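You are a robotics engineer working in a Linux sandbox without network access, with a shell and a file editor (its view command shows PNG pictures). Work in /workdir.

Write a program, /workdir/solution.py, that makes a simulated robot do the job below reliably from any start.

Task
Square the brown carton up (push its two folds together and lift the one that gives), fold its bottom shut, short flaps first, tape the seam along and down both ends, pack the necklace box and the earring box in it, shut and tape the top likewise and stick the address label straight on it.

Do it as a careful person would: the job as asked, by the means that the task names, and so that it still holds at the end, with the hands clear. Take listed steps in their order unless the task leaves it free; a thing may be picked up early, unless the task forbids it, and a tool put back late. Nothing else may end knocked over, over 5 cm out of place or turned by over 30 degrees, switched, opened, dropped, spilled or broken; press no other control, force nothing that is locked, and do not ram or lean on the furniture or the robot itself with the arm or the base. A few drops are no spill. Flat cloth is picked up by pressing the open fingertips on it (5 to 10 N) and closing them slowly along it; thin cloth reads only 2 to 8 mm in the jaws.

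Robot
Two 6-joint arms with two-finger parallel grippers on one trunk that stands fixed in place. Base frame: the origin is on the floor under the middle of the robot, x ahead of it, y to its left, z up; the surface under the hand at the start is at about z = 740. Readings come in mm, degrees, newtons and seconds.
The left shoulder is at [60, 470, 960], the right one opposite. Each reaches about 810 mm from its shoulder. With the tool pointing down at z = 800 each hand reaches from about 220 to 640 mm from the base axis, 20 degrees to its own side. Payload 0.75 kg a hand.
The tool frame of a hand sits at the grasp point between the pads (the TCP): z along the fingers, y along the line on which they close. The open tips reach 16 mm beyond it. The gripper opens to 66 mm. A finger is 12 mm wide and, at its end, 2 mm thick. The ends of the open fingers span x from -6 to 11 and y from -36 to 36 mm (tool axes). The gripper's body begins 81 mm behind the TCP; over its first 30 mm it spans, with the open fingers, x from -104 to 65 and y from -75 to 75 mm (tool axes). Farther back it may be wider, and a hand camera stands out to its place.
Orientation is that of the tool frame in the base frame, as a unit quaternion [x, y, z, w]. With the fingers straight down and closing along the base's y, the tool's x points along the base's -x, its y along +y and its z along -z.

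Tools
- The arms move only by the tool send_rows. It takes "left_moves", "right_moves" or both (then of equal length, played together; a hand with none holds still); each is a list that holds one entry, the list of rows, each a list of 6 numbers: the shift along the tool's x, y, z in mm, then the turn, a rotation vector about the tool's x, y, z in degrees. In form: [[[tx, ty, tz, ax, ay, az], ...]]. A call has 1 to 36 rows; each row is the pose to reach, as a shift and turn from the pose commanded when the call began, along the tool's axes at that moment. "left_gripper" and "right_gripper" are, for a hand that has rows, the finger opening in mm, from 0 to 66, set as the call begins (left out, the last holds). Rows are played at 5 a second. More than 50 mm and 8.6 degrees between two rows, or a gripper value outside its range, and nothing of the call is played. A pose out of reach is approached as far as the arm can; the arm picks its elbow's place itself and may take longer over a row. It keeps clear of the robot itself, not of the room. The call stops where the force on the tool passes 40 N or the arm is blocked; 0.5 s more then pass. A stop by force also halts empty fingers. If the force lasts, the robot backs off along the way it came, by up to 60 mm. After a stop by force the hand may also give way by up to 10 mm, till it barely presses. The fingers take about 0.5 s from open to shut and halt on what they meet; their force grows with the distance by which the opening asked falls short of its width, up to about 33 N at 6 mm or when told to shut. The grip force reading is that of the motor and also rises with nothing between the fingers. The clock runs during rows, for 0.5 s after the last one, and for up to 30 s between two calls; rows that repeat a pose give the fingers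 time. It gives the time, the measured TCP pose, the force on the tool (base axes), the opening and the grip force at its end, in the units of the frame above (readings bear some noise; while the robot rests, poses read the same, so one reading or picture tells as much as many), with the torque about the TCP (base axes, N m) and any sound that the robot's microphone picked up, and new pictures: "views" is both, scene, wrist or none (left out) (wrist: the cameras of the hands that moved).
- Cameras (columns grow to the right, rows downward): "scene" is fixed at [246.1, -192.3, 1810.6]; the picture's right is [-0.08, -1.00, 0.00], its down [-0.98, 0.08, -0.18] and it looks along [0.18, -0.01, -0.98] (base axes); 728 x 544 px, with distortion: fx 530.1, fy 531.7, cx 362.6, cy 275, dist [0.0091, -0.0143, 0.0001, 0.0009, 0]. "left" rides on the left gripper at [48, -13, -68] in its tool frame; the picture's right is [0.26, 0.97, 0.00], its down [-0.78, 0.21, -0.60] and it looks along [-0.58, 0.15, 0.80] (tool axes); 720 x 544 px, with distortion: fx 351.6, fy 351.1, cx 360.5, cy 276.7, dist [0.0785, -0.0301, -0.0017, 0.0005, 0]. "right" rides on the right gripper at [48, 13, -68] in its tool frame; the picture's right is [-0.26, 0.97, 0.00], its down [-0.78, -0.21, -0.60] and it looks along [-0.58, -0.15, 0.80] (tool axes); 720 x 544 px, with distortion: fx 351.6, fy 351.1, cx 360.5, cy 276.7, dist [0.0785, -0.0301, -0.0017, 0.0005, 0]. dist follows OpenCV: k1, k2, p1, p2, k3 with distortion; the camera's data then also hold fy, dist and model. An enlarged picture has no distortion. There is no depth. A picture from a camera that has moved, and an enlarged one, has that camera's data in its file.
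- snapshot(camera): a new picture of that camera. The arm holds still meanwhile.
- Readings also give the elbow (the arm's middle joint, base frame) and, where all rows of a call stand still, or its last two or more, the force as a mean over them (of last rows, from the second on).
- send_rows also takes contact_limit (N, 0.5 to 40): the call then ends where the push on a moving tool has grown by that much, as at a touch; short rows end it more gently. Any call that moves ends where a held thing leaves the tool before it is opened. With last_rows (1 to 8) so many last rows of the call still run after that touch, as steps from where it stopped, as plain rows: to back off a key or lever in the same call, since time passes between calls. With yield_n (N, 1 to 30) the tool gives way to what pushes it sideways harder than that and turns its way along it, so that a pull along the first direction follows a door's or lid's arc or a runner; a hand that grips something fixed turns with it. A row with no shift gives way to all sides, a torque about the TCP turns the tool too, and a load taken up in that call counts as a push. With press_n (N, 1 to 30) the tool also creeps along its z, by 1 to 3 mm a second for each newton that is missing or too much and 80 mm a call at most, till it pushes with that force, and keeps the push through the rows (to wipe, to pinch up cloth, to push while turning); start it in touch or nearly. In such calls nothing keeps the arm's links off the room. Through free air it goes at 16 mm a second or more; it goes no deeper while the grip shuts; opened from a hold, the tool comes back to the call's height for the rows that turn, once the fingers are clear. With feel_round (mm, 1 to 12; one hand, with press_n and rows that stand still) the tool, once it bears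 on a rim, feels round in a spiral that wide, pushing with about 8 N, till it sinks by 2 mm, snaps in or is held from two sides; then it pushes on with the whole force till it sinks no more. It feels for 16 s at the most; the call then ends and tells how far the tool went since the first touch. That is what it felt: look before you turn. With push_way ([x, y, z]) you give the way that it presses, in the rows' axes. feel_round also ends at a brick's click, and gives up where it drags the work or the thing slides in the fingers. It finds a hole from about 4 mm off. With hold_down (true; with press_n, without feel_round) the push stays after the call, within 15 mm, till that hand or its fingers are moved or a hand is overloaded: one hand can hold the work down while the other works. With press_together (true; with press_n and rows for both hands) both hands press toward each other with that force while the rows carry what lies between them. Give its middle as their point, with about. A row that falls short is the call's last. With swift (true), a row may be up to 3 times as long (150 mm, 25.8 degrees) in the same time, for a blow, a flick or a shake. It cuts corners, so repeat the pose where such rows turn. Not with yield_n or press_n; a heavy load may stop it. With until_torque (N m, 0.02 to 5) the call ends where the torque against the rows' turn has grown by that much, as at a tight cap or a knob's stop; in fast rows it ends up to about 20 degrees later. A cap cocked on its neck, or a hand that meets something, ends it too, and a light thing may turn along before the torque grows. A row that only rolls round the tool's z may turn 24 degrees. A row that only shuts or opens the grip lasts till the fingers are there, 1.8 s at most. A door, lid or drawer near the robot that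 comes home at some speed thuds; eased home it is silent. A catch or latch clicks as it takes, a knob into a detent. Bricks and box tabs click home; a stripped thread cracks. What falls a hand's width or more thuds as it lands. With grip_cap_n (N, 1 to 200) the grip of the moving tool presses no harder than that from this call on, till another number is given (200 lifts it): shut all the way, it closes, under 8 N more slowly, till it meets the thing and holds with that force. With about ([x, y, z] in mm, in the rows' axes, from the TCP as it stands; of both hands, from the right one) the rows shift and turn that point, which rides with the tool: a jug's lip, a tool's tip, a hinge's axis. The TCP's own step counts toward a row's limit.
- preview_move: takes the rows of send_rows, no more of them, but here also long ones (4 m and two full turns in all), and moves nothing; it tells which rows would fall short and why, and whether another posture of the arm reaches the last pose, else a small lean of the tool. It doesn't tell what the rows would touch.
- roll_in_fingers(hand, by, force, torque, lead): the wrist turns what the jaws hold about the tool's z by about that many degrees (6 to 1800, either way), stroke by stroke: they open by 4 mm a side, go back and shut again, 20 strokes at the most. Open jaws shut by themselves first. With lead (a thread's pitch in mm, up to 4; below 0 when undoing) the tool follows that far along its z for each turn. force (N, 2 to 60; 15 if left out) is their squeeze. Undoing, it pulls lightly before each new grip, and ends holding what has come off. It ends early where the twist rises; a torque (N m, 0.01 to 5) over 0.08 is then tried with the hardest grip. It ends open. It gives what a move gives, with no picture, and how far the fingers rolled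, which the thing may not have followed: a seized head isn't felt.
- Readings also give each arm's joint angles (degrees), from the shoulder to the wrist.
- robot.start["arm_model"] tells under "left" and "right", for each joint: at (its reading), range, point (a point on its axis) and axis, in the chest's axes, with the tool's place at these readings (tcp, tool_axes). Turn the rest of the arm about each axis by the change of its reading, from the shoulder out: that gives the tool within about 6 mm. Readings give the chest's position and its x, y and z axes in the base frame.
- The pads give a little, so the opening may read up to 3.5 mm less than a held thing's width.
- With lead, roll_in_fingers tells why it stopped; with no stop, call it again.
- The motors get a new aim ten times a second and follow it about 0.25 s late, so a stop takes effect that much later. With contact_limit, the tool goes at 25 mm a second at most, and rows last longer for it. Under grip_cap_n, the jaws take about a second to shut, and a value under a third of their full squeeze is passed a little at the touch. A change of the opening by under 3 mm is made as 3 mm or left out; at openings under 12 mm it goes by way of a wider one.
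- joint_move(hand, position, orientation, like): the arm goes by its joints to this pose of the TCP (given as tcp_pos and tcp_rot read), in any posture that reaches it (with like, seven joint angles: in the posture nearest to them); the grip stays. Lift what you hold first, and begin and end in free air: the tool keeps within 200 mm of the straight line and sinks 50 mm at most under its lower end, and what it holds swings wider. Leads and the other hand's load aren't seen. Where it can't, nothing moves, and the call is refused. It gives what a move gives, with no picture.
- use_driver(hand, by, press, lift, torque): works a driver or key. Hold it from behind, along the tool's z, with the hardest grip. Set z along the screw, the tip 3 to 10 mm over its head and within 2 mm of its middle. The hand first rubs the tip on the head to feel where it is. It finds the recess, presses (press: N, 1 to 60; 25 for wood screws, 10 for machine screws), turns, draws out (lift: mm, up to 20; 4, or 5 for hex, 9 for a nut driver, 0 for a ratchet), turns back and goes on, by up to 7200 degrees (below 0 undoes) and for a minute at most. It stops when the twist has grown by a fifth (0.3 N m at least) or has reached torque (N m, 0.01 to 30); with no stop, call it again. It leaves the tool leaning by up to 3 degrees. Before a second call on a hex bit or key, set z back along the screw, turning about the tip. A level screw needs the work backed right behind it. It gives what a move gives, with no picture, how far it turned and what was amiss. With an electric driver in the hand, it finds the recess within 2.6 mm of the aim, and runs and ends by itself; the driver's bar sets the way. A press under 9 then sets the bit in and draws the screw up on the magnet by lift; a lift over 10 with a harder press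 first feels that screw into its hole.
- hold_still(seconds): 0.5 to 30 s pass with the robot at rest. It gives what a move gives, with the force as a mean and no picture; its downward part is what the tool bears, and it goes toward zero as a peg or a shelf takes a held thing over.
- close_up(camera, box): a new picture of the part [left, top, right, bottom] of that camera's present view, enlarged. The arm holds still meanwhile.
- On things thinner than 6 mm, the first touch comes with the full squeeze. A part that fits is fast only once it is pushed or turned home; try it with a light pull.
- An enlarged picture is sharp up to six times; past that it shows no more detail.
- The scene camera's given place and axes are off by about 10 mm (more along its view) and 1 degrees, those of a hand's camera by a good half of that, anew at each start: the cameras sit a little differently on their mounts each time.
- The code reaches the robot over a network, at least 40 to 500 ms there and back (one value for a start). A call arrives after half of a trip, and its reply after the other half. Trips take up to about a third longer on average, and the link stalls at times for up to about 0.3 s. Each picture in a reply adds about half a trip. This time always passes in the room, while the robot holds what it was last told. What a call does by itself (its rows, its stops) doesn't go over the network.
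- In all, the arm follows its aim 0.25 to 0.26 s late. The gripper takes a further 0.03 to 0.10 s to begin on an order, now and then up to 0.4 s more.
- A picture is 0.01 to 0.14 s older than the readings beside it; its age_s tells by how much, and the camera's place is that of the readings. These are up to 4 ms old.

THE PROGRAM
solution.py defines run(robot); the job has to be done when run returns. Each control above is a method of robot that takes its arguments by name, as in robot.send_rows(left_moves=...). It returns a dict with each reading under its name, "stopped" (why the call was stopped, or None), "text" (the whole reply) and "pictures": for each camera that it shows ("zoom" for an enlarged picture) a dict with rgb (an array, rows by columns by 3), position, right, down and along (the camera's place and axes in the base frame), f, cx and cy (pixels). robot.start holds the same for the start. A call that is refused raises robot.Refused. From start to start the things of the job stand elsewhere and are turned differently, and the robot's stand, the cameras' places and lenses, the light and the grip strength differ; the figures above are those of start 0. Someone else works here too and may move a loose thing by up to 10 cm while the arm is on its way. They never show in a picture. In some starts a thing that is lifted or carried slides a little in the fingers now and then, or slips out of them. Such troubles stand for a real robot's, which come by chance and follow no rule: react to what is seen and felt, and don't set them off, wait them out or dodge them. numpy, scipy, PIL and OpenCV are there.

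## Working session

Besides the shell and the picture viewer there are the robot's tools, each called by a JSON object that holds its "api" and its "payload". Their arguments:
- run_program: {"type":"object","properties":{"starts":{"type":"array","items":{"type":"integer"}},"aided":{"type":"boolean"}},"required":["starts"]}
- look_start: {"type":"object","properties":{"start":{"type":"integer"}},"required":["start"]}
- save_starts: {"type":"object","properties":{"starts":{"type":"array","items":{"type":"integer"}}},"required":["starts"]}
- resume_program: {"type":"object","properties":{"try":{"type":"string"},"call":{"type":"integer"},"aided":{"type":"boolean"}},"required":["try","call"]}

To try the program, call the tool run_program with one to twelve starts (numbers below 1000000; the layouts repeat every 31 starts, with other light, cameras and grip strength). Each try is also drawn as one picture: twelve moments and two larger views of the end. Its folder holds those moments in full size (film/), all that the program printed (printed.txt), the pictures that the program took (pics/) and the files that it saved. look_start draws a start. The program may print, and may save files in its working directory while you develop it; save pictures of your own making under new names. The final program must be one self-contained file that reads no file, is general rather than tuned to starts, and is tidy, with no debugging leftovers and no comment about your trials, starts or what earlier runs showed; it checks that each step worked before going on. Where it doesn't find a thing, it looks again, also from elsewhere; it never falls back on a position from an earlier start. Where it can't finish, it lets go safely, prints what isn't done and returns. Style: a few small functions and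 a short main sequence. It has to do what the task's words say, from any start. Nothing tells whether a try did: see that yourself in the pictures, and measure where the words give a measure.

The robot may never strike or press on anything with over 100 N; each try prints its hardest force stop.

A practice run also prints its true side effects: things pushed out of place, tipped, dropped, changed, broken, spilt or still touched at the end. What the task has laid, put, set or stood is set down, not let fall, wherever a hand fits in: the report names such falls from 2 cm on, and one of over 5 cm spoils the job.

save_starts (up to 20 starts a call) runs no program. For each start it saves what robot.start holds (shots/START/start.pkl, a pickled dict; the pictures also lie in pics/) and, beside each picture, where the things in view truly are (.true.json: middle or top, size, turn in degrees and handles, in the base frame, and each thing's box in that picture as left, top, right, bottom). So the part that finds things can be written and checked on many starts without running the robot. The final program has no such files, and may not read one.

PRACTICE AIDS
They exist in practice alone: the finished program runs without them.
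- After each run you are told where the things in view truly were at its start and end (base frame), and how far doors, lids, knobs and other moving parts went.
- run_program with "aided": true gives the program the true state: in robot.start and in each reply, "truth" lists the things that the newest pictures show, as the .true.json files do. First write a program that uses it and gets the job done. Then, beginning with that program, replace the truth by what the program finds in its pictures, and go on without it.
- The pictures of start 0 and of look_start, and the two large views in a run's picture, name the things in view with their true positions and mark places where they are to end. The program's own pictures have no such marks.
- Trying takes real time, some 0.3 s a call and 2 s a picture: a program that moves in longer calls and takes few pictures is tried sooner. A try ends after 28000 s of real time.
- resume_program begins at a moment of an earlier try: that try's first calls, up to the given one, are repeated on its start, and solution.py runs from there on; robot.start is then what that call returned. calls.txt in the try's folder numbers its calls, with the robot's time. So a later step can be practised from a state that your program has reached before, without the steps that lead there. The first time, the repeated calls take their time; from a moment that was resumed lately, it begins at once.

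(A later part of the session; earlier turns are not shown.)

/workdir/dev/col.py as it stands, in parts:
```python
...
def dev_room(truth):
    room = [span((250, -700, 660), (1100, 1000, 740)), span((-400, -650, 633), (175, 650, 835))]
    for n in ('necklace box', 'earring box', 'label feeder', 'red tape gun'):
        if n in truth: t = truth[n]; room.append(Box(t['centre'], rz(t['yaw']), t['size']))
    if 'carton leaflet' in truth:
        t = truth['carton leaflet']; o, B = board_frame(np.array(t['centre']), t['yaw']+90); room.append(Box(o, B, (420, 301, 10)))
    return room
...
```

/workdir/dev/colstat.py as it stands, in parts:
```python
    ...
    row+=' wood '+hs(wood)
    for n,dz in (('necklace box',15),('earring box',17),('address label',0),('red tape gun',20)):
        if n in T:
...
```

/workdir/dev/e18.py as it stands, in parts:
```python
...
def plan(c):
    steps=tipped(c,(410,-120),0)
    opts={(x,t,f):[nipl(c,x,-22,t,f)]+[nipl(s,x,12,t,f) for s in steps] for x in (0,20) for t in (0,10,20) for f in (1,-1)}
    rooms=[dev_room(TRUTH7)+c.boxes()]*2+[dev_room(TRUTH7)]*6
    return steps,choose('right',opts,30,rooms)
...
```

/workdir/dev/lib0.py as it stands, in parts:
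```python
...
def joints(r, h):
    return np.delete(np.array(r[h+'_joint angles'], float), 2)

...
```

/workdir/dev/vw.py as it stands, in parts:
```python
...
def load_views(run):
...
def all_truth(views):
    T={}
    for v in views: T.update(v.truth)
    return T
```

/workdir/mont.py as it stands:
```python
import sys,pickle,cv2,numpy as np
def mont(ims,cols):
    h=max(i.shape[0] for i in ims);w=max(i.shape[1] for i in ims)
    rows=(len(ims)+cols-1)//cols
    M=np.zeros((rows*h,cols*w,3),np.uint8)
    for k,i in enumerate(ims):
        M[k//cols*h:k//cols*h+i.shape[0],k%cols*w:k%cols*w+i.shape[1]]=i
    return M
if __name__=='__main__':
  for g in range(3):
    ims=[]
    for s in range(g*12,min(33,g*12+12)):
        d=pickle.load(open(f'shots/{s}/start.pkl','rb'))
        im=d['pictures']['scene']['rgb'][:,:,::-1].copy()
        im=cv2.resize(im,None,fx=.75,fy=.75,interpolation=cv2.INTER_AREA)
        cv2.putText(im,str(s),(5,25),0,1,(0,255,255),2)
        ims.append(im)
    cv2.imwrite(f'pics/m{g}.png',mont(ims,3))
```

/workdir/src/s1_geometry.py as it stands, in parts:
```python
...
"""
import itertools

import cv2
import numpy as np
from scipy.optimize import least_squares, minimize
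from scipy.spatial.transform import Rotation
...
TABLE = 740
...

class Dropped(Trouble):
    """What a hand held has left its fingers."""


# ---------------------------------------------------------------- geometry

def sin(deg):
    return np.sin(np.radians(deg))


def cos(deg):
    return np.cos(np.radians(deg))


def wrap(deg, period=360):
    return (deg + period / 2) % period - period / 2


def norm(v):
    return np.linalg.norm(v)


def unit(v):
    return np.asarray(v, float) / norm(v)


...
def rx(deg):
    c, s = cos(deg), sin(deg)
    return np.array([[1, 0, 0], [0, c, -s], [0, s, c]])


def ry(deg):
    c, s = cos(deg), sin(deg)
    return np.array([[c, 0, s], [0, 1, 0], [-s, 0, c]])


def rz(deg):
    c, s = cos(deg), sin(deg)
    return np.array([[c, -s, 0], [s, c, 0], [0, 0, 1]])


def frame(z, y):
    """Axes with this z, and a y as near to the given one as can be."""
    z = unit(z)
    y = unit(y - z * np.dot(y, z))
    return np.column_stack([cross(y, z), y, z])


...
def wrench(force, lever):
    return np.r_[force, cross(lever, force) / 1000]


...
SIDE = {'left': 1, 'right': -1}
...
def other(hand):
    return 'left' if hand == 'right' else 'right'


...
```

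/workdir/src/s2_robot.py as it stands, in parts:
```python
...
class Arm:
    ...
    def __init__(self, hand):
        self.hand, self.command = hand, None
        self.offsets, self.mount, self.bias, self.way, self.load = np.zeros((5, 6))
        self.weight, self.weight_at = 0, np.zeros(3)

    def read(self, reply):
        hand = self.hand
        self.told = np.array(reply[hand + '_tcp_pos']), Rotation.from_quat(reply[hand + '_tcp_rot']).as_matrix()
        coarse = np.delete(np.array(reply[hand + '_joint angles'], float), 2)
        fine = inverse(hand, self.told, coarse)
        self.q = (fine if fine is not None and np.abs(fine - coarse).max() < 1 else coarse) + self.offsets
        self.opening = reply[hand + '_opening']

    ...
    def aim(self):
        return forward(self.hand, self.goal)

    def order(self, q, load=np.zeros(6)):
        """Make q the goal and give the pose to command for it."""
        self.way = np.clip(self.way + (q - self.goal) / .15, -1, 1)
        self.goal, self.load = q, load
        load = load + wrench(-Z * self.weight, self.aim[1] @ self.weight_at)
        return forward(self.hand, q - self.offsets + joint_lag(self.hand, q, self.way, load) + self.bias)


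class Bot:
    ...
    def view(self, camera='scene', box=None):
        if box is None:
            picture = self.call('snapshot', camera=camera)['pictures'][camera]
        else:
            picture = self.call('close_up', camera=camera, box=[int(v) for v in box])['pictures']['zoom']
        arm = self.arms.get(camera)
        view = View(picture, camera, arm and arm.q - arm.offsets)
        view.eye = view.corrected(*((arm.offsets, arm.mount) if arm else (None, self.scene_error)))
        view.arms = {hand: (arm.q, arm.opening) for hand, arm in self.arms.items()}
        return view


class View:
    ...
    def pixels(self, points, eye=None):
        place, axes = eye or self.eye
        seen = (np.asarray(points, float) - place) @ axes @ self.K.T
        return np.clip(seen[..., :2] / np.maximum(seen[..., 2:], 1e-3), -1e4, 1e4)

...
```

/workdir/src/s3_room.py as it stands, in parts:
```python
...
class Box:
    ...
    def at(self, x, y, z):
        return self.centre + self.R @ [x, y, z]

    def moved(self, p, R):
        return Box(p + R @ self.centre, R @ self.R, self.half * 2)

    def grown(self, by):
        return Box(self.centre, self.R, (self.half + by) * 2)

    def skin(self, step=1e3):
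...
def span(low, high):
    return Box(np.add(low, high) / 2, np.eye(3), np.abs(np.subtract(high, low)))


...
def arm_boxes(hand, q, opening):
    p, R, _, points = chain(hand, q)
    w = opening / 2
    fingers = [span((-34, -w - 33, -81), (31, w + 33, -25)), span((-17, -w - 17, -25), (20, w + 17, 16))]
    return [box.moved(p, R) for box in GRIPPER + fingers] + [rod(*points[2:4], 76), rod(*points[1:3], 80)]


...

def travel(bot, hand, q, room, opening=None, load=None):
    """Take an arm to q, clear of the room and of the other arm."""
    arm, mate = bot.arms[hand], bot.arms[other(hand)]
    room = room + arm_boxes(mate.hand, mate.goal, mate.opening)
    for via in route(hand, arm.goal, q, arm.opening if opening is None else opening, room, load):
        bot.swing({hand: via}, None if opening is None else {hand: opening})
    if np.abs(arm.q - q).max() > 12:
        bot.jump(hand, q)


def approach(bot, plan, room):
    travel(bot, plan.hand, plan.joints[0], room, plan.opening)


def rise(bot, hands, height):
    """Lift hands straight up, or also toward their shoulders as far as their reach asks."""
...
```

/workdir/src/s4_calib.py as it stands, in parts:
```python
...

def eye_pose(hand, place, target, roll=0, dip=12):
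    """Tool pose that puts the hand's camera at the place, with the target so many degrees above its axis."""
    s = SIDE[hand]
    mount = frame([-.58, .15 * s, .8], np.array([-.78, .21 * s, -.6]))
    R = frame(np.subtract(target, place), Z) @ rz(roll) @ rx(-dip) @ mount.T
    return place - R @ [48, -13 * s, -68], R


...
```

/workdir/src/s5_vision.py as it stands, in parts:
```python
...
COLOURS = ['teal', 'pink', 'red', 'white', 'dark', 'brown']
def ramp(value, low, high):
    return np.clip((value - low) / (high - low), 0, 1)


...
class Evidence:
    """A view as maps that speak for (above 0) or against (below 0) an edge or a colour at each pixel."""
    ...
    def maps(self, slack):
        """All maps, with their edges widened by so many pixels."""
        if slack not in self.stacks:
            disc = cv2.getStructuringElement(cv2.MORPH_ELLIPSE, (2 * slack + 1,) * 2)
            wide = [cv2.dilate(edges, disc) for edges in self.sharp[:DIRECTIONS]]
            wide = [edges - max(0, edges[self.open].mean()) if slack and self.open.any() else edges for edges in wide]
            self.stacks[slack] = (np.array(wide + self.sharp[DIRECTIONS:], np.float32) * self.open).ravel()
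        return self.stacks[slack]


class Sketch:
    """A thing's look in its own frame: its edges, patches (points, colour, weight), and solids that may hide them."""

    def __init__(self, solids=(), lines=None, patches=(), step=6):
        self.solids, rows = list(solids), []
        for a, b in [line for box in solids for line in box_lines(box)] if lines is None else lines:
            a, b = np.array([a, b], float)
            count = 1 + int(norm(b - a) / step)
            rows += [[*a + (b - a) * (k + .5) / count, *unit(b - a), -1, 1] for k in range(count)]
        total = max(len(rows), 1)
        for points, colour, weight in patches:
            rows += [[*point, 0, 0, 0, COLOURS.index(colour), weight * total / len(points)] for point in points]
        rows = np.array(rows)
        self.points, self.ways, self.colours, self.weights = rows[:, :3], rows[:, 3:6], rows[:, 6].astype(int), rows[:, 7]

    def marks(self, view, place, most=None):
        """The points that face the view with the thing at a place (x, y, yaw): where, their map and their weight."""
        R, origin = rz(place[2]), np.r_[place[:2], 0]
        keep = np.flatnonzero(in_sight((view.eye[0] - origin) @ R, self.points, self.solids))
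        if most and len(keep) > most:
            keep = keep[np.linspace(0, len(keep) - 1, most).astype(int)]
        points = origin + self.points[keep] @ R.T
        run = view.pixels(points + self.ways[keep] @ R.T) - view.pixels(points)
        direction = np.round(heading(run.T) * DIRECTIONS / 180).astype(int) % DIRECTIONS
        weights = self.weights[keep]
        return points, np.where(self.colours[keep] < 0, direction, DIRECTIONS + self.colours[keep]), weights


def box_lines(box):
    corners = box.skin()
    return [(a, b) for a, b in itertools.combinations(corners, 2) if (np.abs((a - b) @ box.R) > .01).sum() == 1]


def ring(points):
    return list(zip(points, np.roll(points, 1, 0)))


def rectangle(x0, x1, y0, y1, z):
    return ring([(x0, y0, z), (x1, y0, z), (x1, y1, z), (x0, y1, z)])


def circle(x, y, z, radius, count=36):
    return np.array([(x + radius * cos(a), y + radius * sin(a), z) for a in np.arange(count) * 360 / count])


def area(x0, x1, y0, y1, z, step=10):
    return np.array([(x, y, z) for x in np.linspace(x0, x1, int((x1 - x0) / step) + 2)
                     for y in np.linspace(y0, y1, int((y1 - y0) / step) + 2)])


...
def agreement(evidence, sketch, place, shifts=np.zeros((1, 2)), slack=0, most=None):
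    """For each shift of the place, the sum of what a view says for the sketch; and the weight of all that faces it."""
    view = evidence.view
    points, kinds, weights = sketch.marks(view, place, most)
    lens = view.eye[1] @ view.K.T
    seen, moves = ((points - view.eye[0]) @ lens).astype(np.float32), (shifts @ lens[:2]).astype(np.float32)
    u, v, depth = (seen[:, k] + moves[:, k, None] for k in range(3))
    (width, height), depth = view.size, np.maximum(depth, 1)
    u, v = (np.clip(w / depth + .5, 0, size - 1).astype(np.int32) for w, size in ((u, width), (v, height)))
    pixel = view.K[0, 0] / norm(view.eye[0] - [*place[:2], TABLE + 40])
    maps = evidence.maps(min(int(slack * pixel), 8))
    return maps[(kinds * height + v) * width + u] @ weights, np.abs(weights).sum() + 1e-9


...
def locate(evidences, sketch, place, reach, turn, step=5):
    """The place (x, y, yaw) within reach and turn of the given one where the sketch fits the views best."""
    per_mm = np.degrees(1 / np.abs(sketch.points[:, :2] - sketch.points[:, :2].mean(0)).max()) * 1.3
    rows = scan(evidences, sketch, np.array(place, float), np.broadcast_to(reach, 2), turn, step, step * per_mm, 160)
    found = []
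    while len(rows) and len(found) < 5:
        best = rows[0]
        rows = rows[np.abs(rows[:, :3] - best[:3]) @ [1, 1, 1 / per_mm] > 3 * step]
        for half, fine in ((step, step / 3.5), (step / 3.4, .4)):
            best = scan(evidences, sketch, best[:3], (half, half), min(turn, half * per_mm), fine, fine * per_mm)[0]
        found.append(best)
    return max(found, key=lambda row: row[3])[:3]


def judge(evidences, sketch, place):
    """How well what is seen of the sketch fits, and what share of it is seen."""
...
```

View /workdir/pics/a.png

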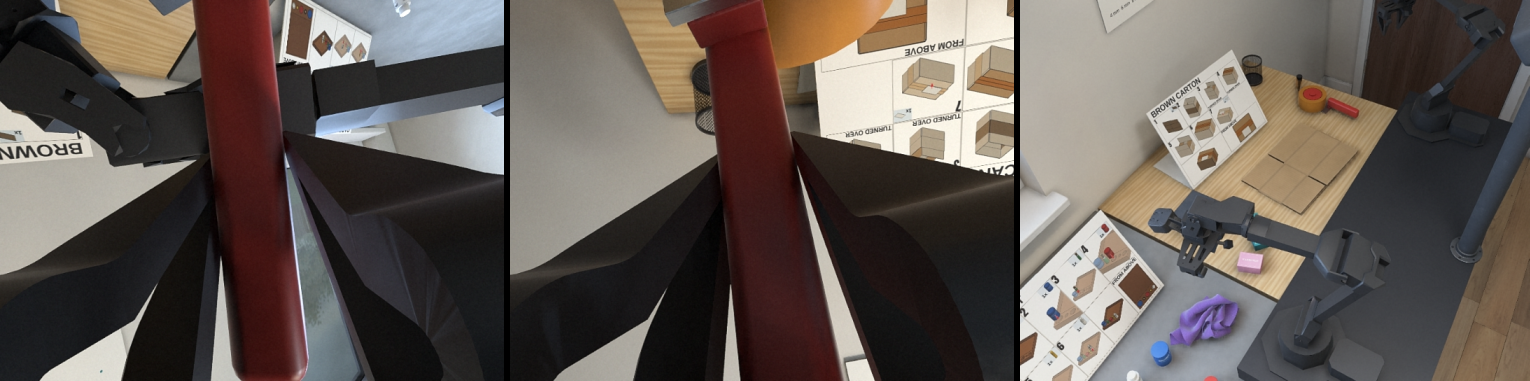

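```bash
cd /workdir; grep -n "pack(\|turn_over(\|carry(" dev/e4[2-7].py | cut -c1-260
python3 - <<'E'
import re
def sub(f,a,b):
    s=open(f).read(); assert a in s,(f,a); open(f,'w').write(s.replace(a,b,1))
g='/workdir/src/s1_geometry.py'
sub(g,'import itertools\n','import copy\nimport itertools\n')
sub(g,'least_squares, minimize','least_squares')
sub(g,'''class Dropped(Trouble):
    """What a hand held has left its fingers."""
''','''class Dropped(Trouble):
    """What a hand held has left its fingers."""


class Lost(Trouble):
    """A thing isn't where or how it was expected."""
''')
r='/workdir/src/s2_robot.py'
sub(r,'''        self.weight, self.weight_at = 0, np.zeros(3)
''','''        self.held, self.busy = None, False
''')
sub(r,'''        load = load + wrench(-Z * self.weight, self.aim[1] @ self.weight_at)
''','''        if self.held:
            load = load + wrench(-Z * self.held.weight, self.aim[1] @ self.held.at(*self.held.middle))
''')
sub(r,'''    def order(self''','''    def cargo(self):
        """What it holds, as boxes in the tool's frame."""
        return self.held.boxes() if self.held else []

    def order(self''')
sub(r,"view.arms = {hand: (arm.q, arm.opening) for","view.arms = {hand: (arm.q, arm.opening) for")
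m='/workdir/src/s3_room.py'
sub(m,'''def travel(bot, hand, q, room, opening=None, load=None):
    """Take an arm to q, clear of the room and of the other arm."""
    arm, mate = bot.arms[hand], bot.arms[other(hand)]
    room = room + arm_boxes(mate.hand, mate.goal, mate.opening)
''','''def bulk(arm):
    """An arm and what it holds, as boxes in the room."""
    return arm_boxes(arm.hand, arm.goal, arm.opening) + [box.moved(*arm.aim) for box in arm.cargo()]


def skin(boxes, step=20):
    return np.vstack([box.skin(step) for box in boxes])


def travel(bot, hand, q, room, opening=None):
    """Take an arm to q, clear of the room and of the other arm."""
    arm, room = bot.arms[hand], room + bulk(bot.arms[other(hand)])
    load = skin(arm.cargo()) if arm.held else None
''')
sub(m,'''def approach(bot, plan, room):
    travel(bot, plan.hand, plan.joints[0], room, plan.opening)


''','')
sub(m,'''    def moved(self, p, R):
        return Box(p + R @ self.centre, R @ self.R, self.half * 2)

    def grown(self, by):
        return Box(self.centre, self.R, (self.half + by) * 2)
''','''    def but(self, **changes):
        new = copy.copy(self)
        vars(new).update(changes)
        return new

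    def moved(self, p, R):
        return self.but(centre=p + R @ self.centre, R=R @ self.R)

    def seen_from(self, p, R):
        return self.moved(-R.T @ p, R.T)

    def grown(self, by):
        return self.but(half=self.half + by)
''')
c='/workdir/src/s4_calib.py'
sub(c,'''def eye_pose(hand, place, target, roll=0, dip=12):
    """Tool pose that puts the hand's camera at the place, with the target so many degrees above its axis."""
    s = SIDE[hand]
    mount = frame([-.58, .15 * s, .8], np.array([-.78, .21 * s, -.6]))
    R = frame(np.subtract(target, place), Z) @ rz(roll) @ rx(-dip) @ mount.T
    return place - R @ [48, -13 * s, -68], R
''','''def camera_mount(hand):
    s = SIDE[hand]
    return np.array([48, -13 * s, -68]), frame([-.58, .15 * s, .8], np.array([-.78, .21 * s, -.6]))


def eye_pose(hand, place, target, roll=0, dip=12):
    """Tool pose that puts the hand's camera at the place, with the target so many degrees above its axis."""
    offset, mount = camera_mount(hand)
    R = frame(np.subtract(target, place), Z) @ rz(roll) @ rx(-dip) @ mount.T
    return place - R @ offset, R
''')
v='/workdir/src/s5_vision.py'
s=open(v).read()
a=s.index('class Sketch:'); b=s.index('    def marks(')
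s=s[:a]+'''class Sketch:
    """A thing's look: solids that may hide its other parts, its edges, and patches (points, colour, weight)."""

    def __init__(self, solids, lines, patches, step=6):
        self.solids, rows = solids, []
        for a, b in np.array(lines, float):
            count = 1 + int(norm(b - a) / step)
            rows.append(np.c_[np.linspace(a, b, 2 * count + 1)[1::2], np.tile([*unit(b - a), -1, 1], (count, 1))])
        total = sum(map(len, rows))
        for points, colour, weight in patches:
            rows.append(np.c_[points, np.tile([0, 0, 0, COLOURS.index(colour), weight * total / len(points)], (len(points), 1))])
        rows = np.vstack(rows)
        self.points, self.ways, self.colours, self.weights = rows[:, :3], rows[:, 3:6], rows[:, 6].astype(int), rows[:, 7]

    def moved(self, p, R):
        new = copy.copy(self)
        new.points, new.ways, new.solids = p + self.points @ R.T, self.ways @ R.T, [box.moved(p, R) for box in self.solids]
        return new

'''+s[b:]
s=s.replace('''def box_lines(box):
    corners = box.skin()
    return [(a, b) for a, b in itertools.combinations(corners, 2) if (np.abs((a - b) @ box.R) > .01).sum() == 1]
''','''def box_lines(box):
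    return [(box.at(*box.half * np.roll([-1, a, b], k)), box.at(*box.half * np.roll([1, a, b], k)))
            for k in range(3) if box.half[k] > 2.5 for a in (-1, 1) for b in (-1, 1)]
''')
s=s.replace('''    pixel = view.K[0, 0] / norm(view.eye[0] - [*place[:2], TABLE + 40])
    maps = evidence.maps(min(int(slack * pixel), 8))
''','''    maps = evidence.maps(min(int(slack * view.K[0, 0] / norm(view.eye[0] - points.mean(0))), 8))
''')
s=s.replace('''    points, kinds, weights = sketch.marks(view, place, most)
    lens''','''    points, kinds, weights = sketch.marks(view, place, most)
    if not len(points):
        return np.zeros(len(shifts)), 1
    lens''')
s=s.replace('''    """The place (x, y, yaw) within reach and turn of the given one where the sketch fits the views best."""
''','''    """The place (x, y, yaw) within reach and turn of the given one where the sketch fits best, or is near and as good."""
    def worth(row):
        return row[..., 3] - .04 * ramp(np.linalg.norm(row[..., :2] - place[:2], axis=-1), 12, 30)

''')
s=s.replace('''    found = []
    while len(rows) and len(found) < 5:
        best = rows[0]
''','''    found = []
    while len(rows) and len(found) < 4:
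        best = rows[worth(rows).argmax()]
''')
s=s.replace("return max(found, key=lambda row: row[3])[:3]","return max(found, key=worth)[:3]")
s=s.replace('''        return self.stacks[slack]
''','''        return self.stacks[slack]

    def seen_from(self, p, R):
        """The same, with its camera given in another frame."""
        new = copy.copy(self)
        new.view = copy.copy(self.view)
        new.view.eye = R.T @ (self.view.eye[0] - p), R.T @ self.view.eye[1]
        return new
''')
open(v,'w').write(s)
E
cat > src/s6_things.py <<'E'
# ---------------------------------------------------------------- the things of the job

LONG, WIDE, TALL, FLAP, CARD = 210, 150, 101, 75, 3.5
TOP, END = (TALL + CARD) / 2, LONG / 2 + CARD
SHORT_FLAPS, LONG_FLAPS = (0, 2), (1, 3)
ROLLER = np.array([141.5, -48.5, 0])


class Thing(Box):
    """Something with a level x axis. Its parts, as boxes, and its look are given in its own frame."""
    weight, middle, freedoms, least_fit = 0, (0, 0, 0), (), .3

    @property
    def place(self):
        return np.r_[self.centre[:2], self.yaw]

    def placed(self, place, lift=0):
        return self.but(centre=np.r_[place[:2], self.centre[2] + lift], R=rz(place[2] - self.yaw) @ self.R)

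    def boxes(self):
        return [part.moved(self.centre, self.R) for part in self.parts()]

    def sketch(self):
        home = self.placed((0, 0, 0))
        return self.look().moved(home.centre, home.R)


class Item(Thing):
    """A small box to be packed, with its x along its length."""

    def __init__(self, name, size, colour):
        super().__init__((0, 0, TABLE + size[2] / 2), np.eye(3), size)
        self.name, self.colour = name, colour

    def parts(self):
        return [span(-self.half, self.half)]

    def look(self):
        a, b, c = self.half - [5, 5, 0]
        return Sketch(self.parts(), box_lines(self.parts()[0]), [(area(-a, a, -b, b, c), self.colour, .7)], 4)


class Feeder(Thing):
    """The label feeder, with its origin in the middle of the label and its x from the label's free end inward."""
    name = 'label feeder'

    def __init__(self):
        super().__init__((0, 0, TABLE + 75), np.eye(3), (190, 120, 0))

    def parts(self):
        return [span((-21, -60, -75), (97, 60, 0)), span((-45, -30, -4), (-21, 30, 0))]

    def look(self):
        body = span((-12, -60, -75), (97, 60, -1))
        rim = np.vstack([area(0, 90, y, y + 16, 0) for y in (-54, 38)] + [area(54, 90, -30, 30, 0)])
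        return Sketch([body], box_lines(body) + rectangle(-45, 45, -30, 30, 0) * 2,
                      [(area(-10, 40, -25, 25, 0), 'white', .2), (rim, 'white', -.2)], 4)


class Gun(Thing):
    """The tape gun on its side, with its x from the handle to the roller."""
    name, weight, middle = 'tape gun', 4.5, (10, 0, 0)

    def __init__(self):
        super().__init__((0, 0, TABLE + 29), np.eye(3), (307, 125, 58))

    def parts(self):
        return [span((-153, -30, -17), (-27, -6, 17)), span((-14, -44, -29), (92, 61, 29)), span((90, -60, -29), (153, -20, 29))]

    def look(self):
        handle = span((-153, -30, -15), (-27, -6, 15))
        roll = [Box((39, 8.8, 1), rz(turn), (90, 52, 48)) for turn in (0, 60, 120)]
        rims = [(39, 8.8, 25, 52.5), (39, 8.8, -23, 52.5), (39, 8.8, 25, 36), (*ROLLER[:2], 25, 12, 12), (*ROLLER[:2], -25, 12, 12)]
        faces = [(-90 + x, -18 + 12 * cos(a), 15 * sin(a)) for x in range(-55, 56, 10) for a in (0, 90, 180, 270)]
        return Sketch([handle] + roll, box_lines(handle) + [line for rim in rims for line in ring(circle(*rim))],
                      [(np.array(faces), 'red', .3), (circle(39, 8.8, 25, 26), 'red', .15)], 4)


class Carton(Thing):
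    """x runs along the seam and z out of the end that is in work. Sides 0 and 2 are the short walls, at +x and -x.

    shear is the angle between the walls; upper and lower are the flaps' angles at +z and -z, 0 when open, 90 when shut.
    """
    name, least_fit = 'carton', .15

    def __init__(self):
        super().__init__((0, 0, 0), rx(90), (LONG, WIDE, TALL + 2 * FLAP))
        self.upper, self.lower, self.shear = (0, 0, 0, 0), (0, 0, 0, 0), 2

    @property
    def lying(self):
        return abs(self.R[2, 1]) > .7

    @property
    def freedoms(self):
        return ['shear'] * (max(self.upper + self.lower) < 30) + [0, 1, 2, 3] * (not self.lying)

    def variants(self, freedom):
        if freedom == 'shear':
            return [self.but(shear=np.clip(self.shear + by, 2, 135)).resting() for by in range(-14, 15, 2)]
        most = 130 if freedom in SHORT_FLAPS else 92
        return [self.folded([freedom], min(self.upper[freedom] + by, most)) for by in range(-24, 25, 3)]

    def folded(self, sides, angle):
        return self.but(upper=tuple(angle if side in sides else old for side, old in enumerate(self.upper)))

    def resting(self):
        """The same, on the table."""
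        lowest = min(box.centre[2] - np.abs(box.R[2]) @ box.half for box in self.boxes())
        return self.placed(self.place, TABLE - lowest)

    def wall(self, side):
        """A wall's middle, its axes with x outward, and its width, in the carton's frame."""
        short, lean = side in SHORT_FLAPS, self.shear - 90
        axes = rz(90 * side + lean * short)
        inner = rz(90 * side) @ X * LONG / 2 if short else rz(90 * side + lean) @ X * WIDE / 2
        return inner + axes[:, 0] * CARD / 2, axes, WIDE if short else LONG

    def flap(self, side, angle, end=1):
        """A flap's hinge and its axes, x outward and z toward its free edge, in the carton's frame."""
        middle, axes, _ = self.wall(side)
        return middle + Z * end * (TALL / 2 - CARD * (side in SHORT_FLAPS)), axes @ rx(90 - 90 * end) @ ry(-angle)

    def on_flap(self, side, angle, out, along, up):
        hinge, axes = self.flap(side, angle)
        return self.at(*hinge + axes @ [out, along, up])

    def parts(self):
        parts = []
        for side in range(4):
            middle, axes, width = self.wall(side)
            parts.append(Box(middle, axes, (CARD, width, TALL - 2 * CARD * (side in SHORT_FLAPS))))
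            for end, angle in ((1, self.upper[side]), (-1, self.lower[side])):
                if angle is not None:
                    hinge, axes = self.flap(side, angle, end)
                    parts.append(Box(hinge + axes[:, 2] * FLAP / 2, axes, (CARD, width - 6, FLAP)))
        return parts

    def look(self):
        parts = self.parts()
        faces = [box.at(*box.half * spot) for box in parts for spot in itertools.product((-1, 1), (-.6, .6), (-.5, .5))]
        return Sketch(parts, [line for box in parts for line in box_lines(box)], [(np.array(faces), 'brown', .25)], 7)


def score(evidences, thing):
    sketch = thing.sketch()
    sums = [agreement(evidence, sketch, thing.place) for evidence in evidences]
    return sum(total[0] for total, _ in sums) / sum(weight for _, weight in sums)


def fit(evidences, guess, reach, turn):
    """The thing near the guess, in place and shape, that fits the views best."""
    thing = guess.placed(locate(evidences, guess.sketch(), guess.place, reach, turn))
    for freedom in guess.freedoms:
        thing = max(thing.variants(freedom), key=lambda variant: score(evidences, variant))
    return thing.placed(locate(evidences, thing.sketch(), thing.place, 5, 3)) if guess.freedoms else thing


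E
cat > dev/p5.py <<'E'
exec(open('/workdir/dev/vw.py').read())
import time
def tplace(T,n):
    t=T[n]; p=np.r_[t['centre'][:2],t['yaw']]
    if n=='brown carton': p[:2]+=rz(p[2])[:2,0]*75
    elif n!='red tape gun': p[2]+=90
    return p
TH={'brown carton':(Carton().resting().placed((470,-200,-90)),(170,200),180,360),'necklace box':(Item('n',(120,50,30),'teal').placed((430,130,0)),(170,240),90,180),
 'earring box':(Item('e',(70,50,34),'pink').placed((430,130,0)),(170,240),90,180),'address label':(Feeder().placed((560,140,0)),(150,220),60,360),'red tape gun':(Gun().placed((490,-480,0)),(150,160),45,360)}
if __name__=='__main__':
  for s in (1,5,9,11,15,21,22,27):
    V=load_views(f'087_start{s}'); T=all_truth(V); V=[v for v in V if v.tag=='survey']
    E=[Evidence(v) for v in V]; print(s)
    for n,(g,reach,turn,period) in TH.items():
        t0=time.time(); k={'brown carton':[0,4,6],'red tape gun':[0,4]}.get(n,[0,5])
        a=fit([E[i] for i in k],g,reach,turn); t1=time.time(); z={'brown carton':1,'red tape gun':3}.get(n,2)
        b=fit([E[z]]+[E[i] for i in k[1:]],a,110,35); row=f'   {n[:8]}'
        for x,ev in ((a,[E[i] for i in k]),(b,[E[z]]+[E[i] for i in k[1:]])):
            d=x.place-tplace(T,n) if n in T else x.place; d[2]=wrap(d[2],period); row+=' | %s q%.2f s%.2f'%(d,*judge(ev,x.sketch(),x.place))
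        print(row,getattr(b,'shear',''),'%.1fs %.1fs'%(t1-t0,time.time()-t1))
E
python3 dev/p5.py
```

```text
dev/e45.py:7:    c=turn_over(b,c,room,rep,(13,)); print(c.c,c.R[:,0],flaps(b)); dev_save(b,'turned')
dev/e46.py:4:    carry(b,c,np.array([420,-45]),-50,room); c=upright_box(b); print(c.c,heading(c.R[:,0]))
dev/e46.py:10:        t=left.pop(name); names.append(name); c=upright_box(b); pack(b,c,t,side,dev_room(left),rep)
dev/e47.py:9:        t=left.pop(name); names.append(name); c=upright_box(b); pack(b,c,t,side,dev_room(left),rep)
1
   brown ca | [2.2 5.4 0.2] q0.38 s2.84 | [2.2 5.4 0.2] q0.39 s2.84 4 25.0s 4.7s
   necklace | [3.  3.2 0.6] q0.85 s1.97 | [2.6 4.2 1.1] q0.82 s1.95  2.4s 0.5s
   earring  | [4.  4.4 0.6] q0.77 s2.00 | [3.6 4.  0.6] q0.73 s2.00  1.3s 0.3s
   address  | [2.6 6.2 0.6] q0.58 s1.84 | [2.6 6.2 0.6] q0.55 s1.84  1.7s 0.6s
   red tape | [0.6 5.2 1.7] q0.56 s1.34 | [1.8 4.8 3.7] q0.47 s1.38  2.0s 1.3s
5
   brown ca | [3.5 4.6 0.6] q0.39 s2.84 | [2.5 0.  0.4] q0.40 s2.83 2 22.9s 4.1s
   necklace | [-0.6 -1.4 -0.2] q0.80 s2.00 | [-0.6 -1.  -0.2] q0.79 s2.00  2.4s 0.4s
   earring  | [-1.6  0.6  0.9] q0.77 s2.00 | [-1.1  0.5  0.2] q0.77 s2.00  1.3s 0.3s
   address  | [-1.   0.8  0.2] q0.68 s1.99 | [-1.4  0.4  0.5] q0.66 s1.99  1.6s 0.5s
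   red tape | [2.  1.3 0.5] q0.64 s1.13 | [ 1.4  2.4 -0.6] q0.50 s1.13  2.0s 1.2s
9
   brown ca | [-0.5  6.7 -0.2] q0.40 s2.63 | [-0.8  5.9 -0.1] q0.38 s2.63 2 23.6s 4.9s
   necklace | [-0.2  2.4  0.4] q0.91 s1.93 | [-0.2  2.8  0.4] q0.88 s1.93  2.2s 0.4s
   earring  | [1.5 2.4 1.1] q0.81 s2.00 | [0.4 2.4 1.1] q0.76 s2.00  1.3s 0.3s
   address  | [2.  4.  0.8] q0.71 s1.97 | [0.5 4.  0.4] q0.68 s1.97  1.7s 0.5s
   red tape | [2.8 4.6 1. ] q0.68 s1.10 | [2.  3.8 2.1] q0.49 s1.11  2.2s 1.2s
11
   brown ca | [-8.7 -0.7  0.4] q0.36 s2.69 | [-9.1  0.5  0.4] q0.39 s2.69 2 24.7s 4.3s
   necklace | [-7.5  0.6  0.7] q0.77 s2.00 | [-7.9  0.6  0.7] q0.73 s2.00  2.8s 0.5s
   earring  | [-7.4  0.6  0.4] q0.75 s1.81 | [-7.8  0.6  0.4] q0.71 s1.81  1.5s 0.3s
   address  | [-8.4  2.4 -0.2] q0.65 s1.71 | [-9.5  2.4 -0.6] q0.66 s1.71  1.9s 0.7s
   red tape | [-11.2   0.4   0.7] q0.63 s1.70 | [-11.6   0.8   0.7] q0.55 s1.70  2.4s 1.6s
15
   brown ca | [ 0.1 -1.8 -0.2] q0.40 s2.33 | [-0.3 -1.3 -0.3] q0.39 s2.35 2 26.3s 5.6s
   necklace | [-0.5 -2.5  1. ] q0.93 s0.91 | [-0.5 -2.5  1. ] q0.93 s0.91  2.6s 0.5s
   earring  | [-2.5 -1.2 -2.4] q0.53 s0.17 | [-2.5 -2.  -0.2] q0.61 s0.21  1.5s 0.4s
   address  | [-1.4 -2.5 -0.2] q0.69 s0.67 | [-1.4 -2.1 -1. ] q0.68 s0.70  2.0s 0.7s
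   red tape | [-8.4  2.6 -1.5] q0.70 s1.46 | [-8.8  2.6 -0.8] q0.61 s1.47  2.2s 1.5s
21
   brown ca | [ 4.2 -0.7  0.4] q0.45 s2.50 | [ 4.2 -1.1  0.4] q0.44 s2.50 2 23.2s 4.3s
   necklace | [ 5.2 -1.9 -0.3] q0.78 s1.46 | [ 4.9 -1.9 -0.2] q0.73 s1.47  2.5s 0.5s
   earring  | [ 5.4 -1.   0.2] q0.81 s2.00 | [ 5.  -1.   0.2] q0.76 s2.00  1.3s 0.3s
   address  | [ 4.8 -0.8  0.2] q0.68 s2.00 | [ 4.5 -0.9 -0.1] q0.65 s1.95  1.7s 0.6s
   red tape | [ 2.  -0.9  1.4] q0.66 s1.04 | [ 0.6  1.4 -0. ] q0.52 s1.01  2.1s 1.3s
22
   brown ca | [-3.2  0.4 -0.3] q0.43 s2.65 | [ 1.8 -2.8 -0.3] q0.39 s2.66 4 24.1s 4.8s
   necklace | [-1.  -2.8  0.6] q0.86 s1.88 | [-0.6 -2.8  0.6] q0.88 s1.88  2.4s 0.5s
   earring  | [-0.6 -1.   0.6] q0.82 s2.00 | [-0.6 -1.   0.6] q0.83 s2.00  1.7s 0.4s
   address  | [-0.1  1.6  0.7] q0.66 s1.76 | [-0.5  0.8  0.7] q0.65 s1.75  1.9s 0.6s
   red tape | [-2.4  0.9  0.1] q0.56 s1.22 | [-0.3 -7.3 12. ] q0.43 s1.31  2.2s 1.4s
27
   brown ca | [ 1.7 -1.  -0. ] q0.47 s2.75 | [ 2.1 -1.   0.1] q0.48 s2.75 2 22.4s 4.3s
   necklace | [ 3.9 -0.6  0.4] q0.88 s2.00 | [ 3.9 -0.6  0.4] q0.87 s2.00  2.2s 0.5s
   earring  | [ 4.2 -0.6  1.3] q0.31 s1.12 | [ 4.2 -0.2  0.5] q0.55 s1.11  1.3s 0.2s
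   address  | [ 4.2 -0.2  0.9] q0.49 s1.72 | [ 3.8 -1.  -0.1] q0.42 s1.73  1.9s 0.6s
   red tape | [-3.8 -1.4  0.2] q0.57 s1.68 | [-3.8  0.4 -1. ] q0.51 s1.67  2.0s 1.2s
```

```bash
cd /workdir; cat >> dev/vw.py <<'E'
def over(v,thing,sc=1,crop=True,gain=1,pad=15):
    pts,kinds,w=thing.sketch().marks(v,thing.place); P=pts[kinds<DIRECTIONS]
    im=cv2.convertScaleAbs(cv2.resize(v.rgb[...,::-1],None,fx=sc,fy=sc,interpolation=cv2.INTER_AREA if sc<1 else cv2.INTER_CUBIC),alpha=gain)
    uv=np.round((v.pixels(P)+.5)*sc-.5).astype(int); ok=(uv>=0).all(1)&(uv<im.shape[1::-1]).all(1)
    for u in uv[ok]: cv2.rectangle(im,(int(u[0]),int(u[1])),(int(u[0])+1,int(u[1])+1),(255,255,0),-1)
    if crop and ok.any(): lo=np.maximum(uv[ok].min(0)-pad,0); hi=uv[ok].max(0)+pad; im=im[lo[1]:hi[1],lo[0]:hi[0]]
    return im
def tile(ims,width=1500):
    rows=[[]]
    for im in ims:
        if sum(i.shape[1]+4 for i in rows[-1])+im.shape[1]>width and rows[-1]: rows.append([])
        rows[-1].append(im)
    out=np.zeros((sum(max(i.shape[0] for i in r)+4 for r in rows),max(sum(i.shape[1]+4 for i in r) for r in rows),3),np.uint8); y=0
    for r in rows:
        x=0
        for i in r: out[y:y+i.shape[0],x:x+i.shape[1]]=i; x+=i.shape[1]+4
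        y+=max(i.shape[0] for i in r)+4
    cv2.imwrite('/workdir/pics/a.png',out)
E
cat > dev/p6.py <<'E'
exec(open('/workdir/dev/p5.py').read().split("if __name__")[0])
ims=[]
SH={1:(3,4.3),22:(-.5,-1),27:(4,-.5),15:(-1,-2),5:(-1,0)}
for s in (22,27,15,1):
    V=load_views(f'087_start{s}'); T=all_truth(V); V=[v for v in V if v.tag=='survey']
    g=Gun().placed(tplace(T,'red tape gun')+[*SH[s],0]); ims.append(over(V[3],g,1.1))
    if s in (22,): c=Carton().resting().placed(tplace(T,'brown carton')+[*SH[s],0]); big=over(V[1],c,1.3)
tile(ims+[big])
E
python3 dev/p6.py
```

```text
(no output)
```

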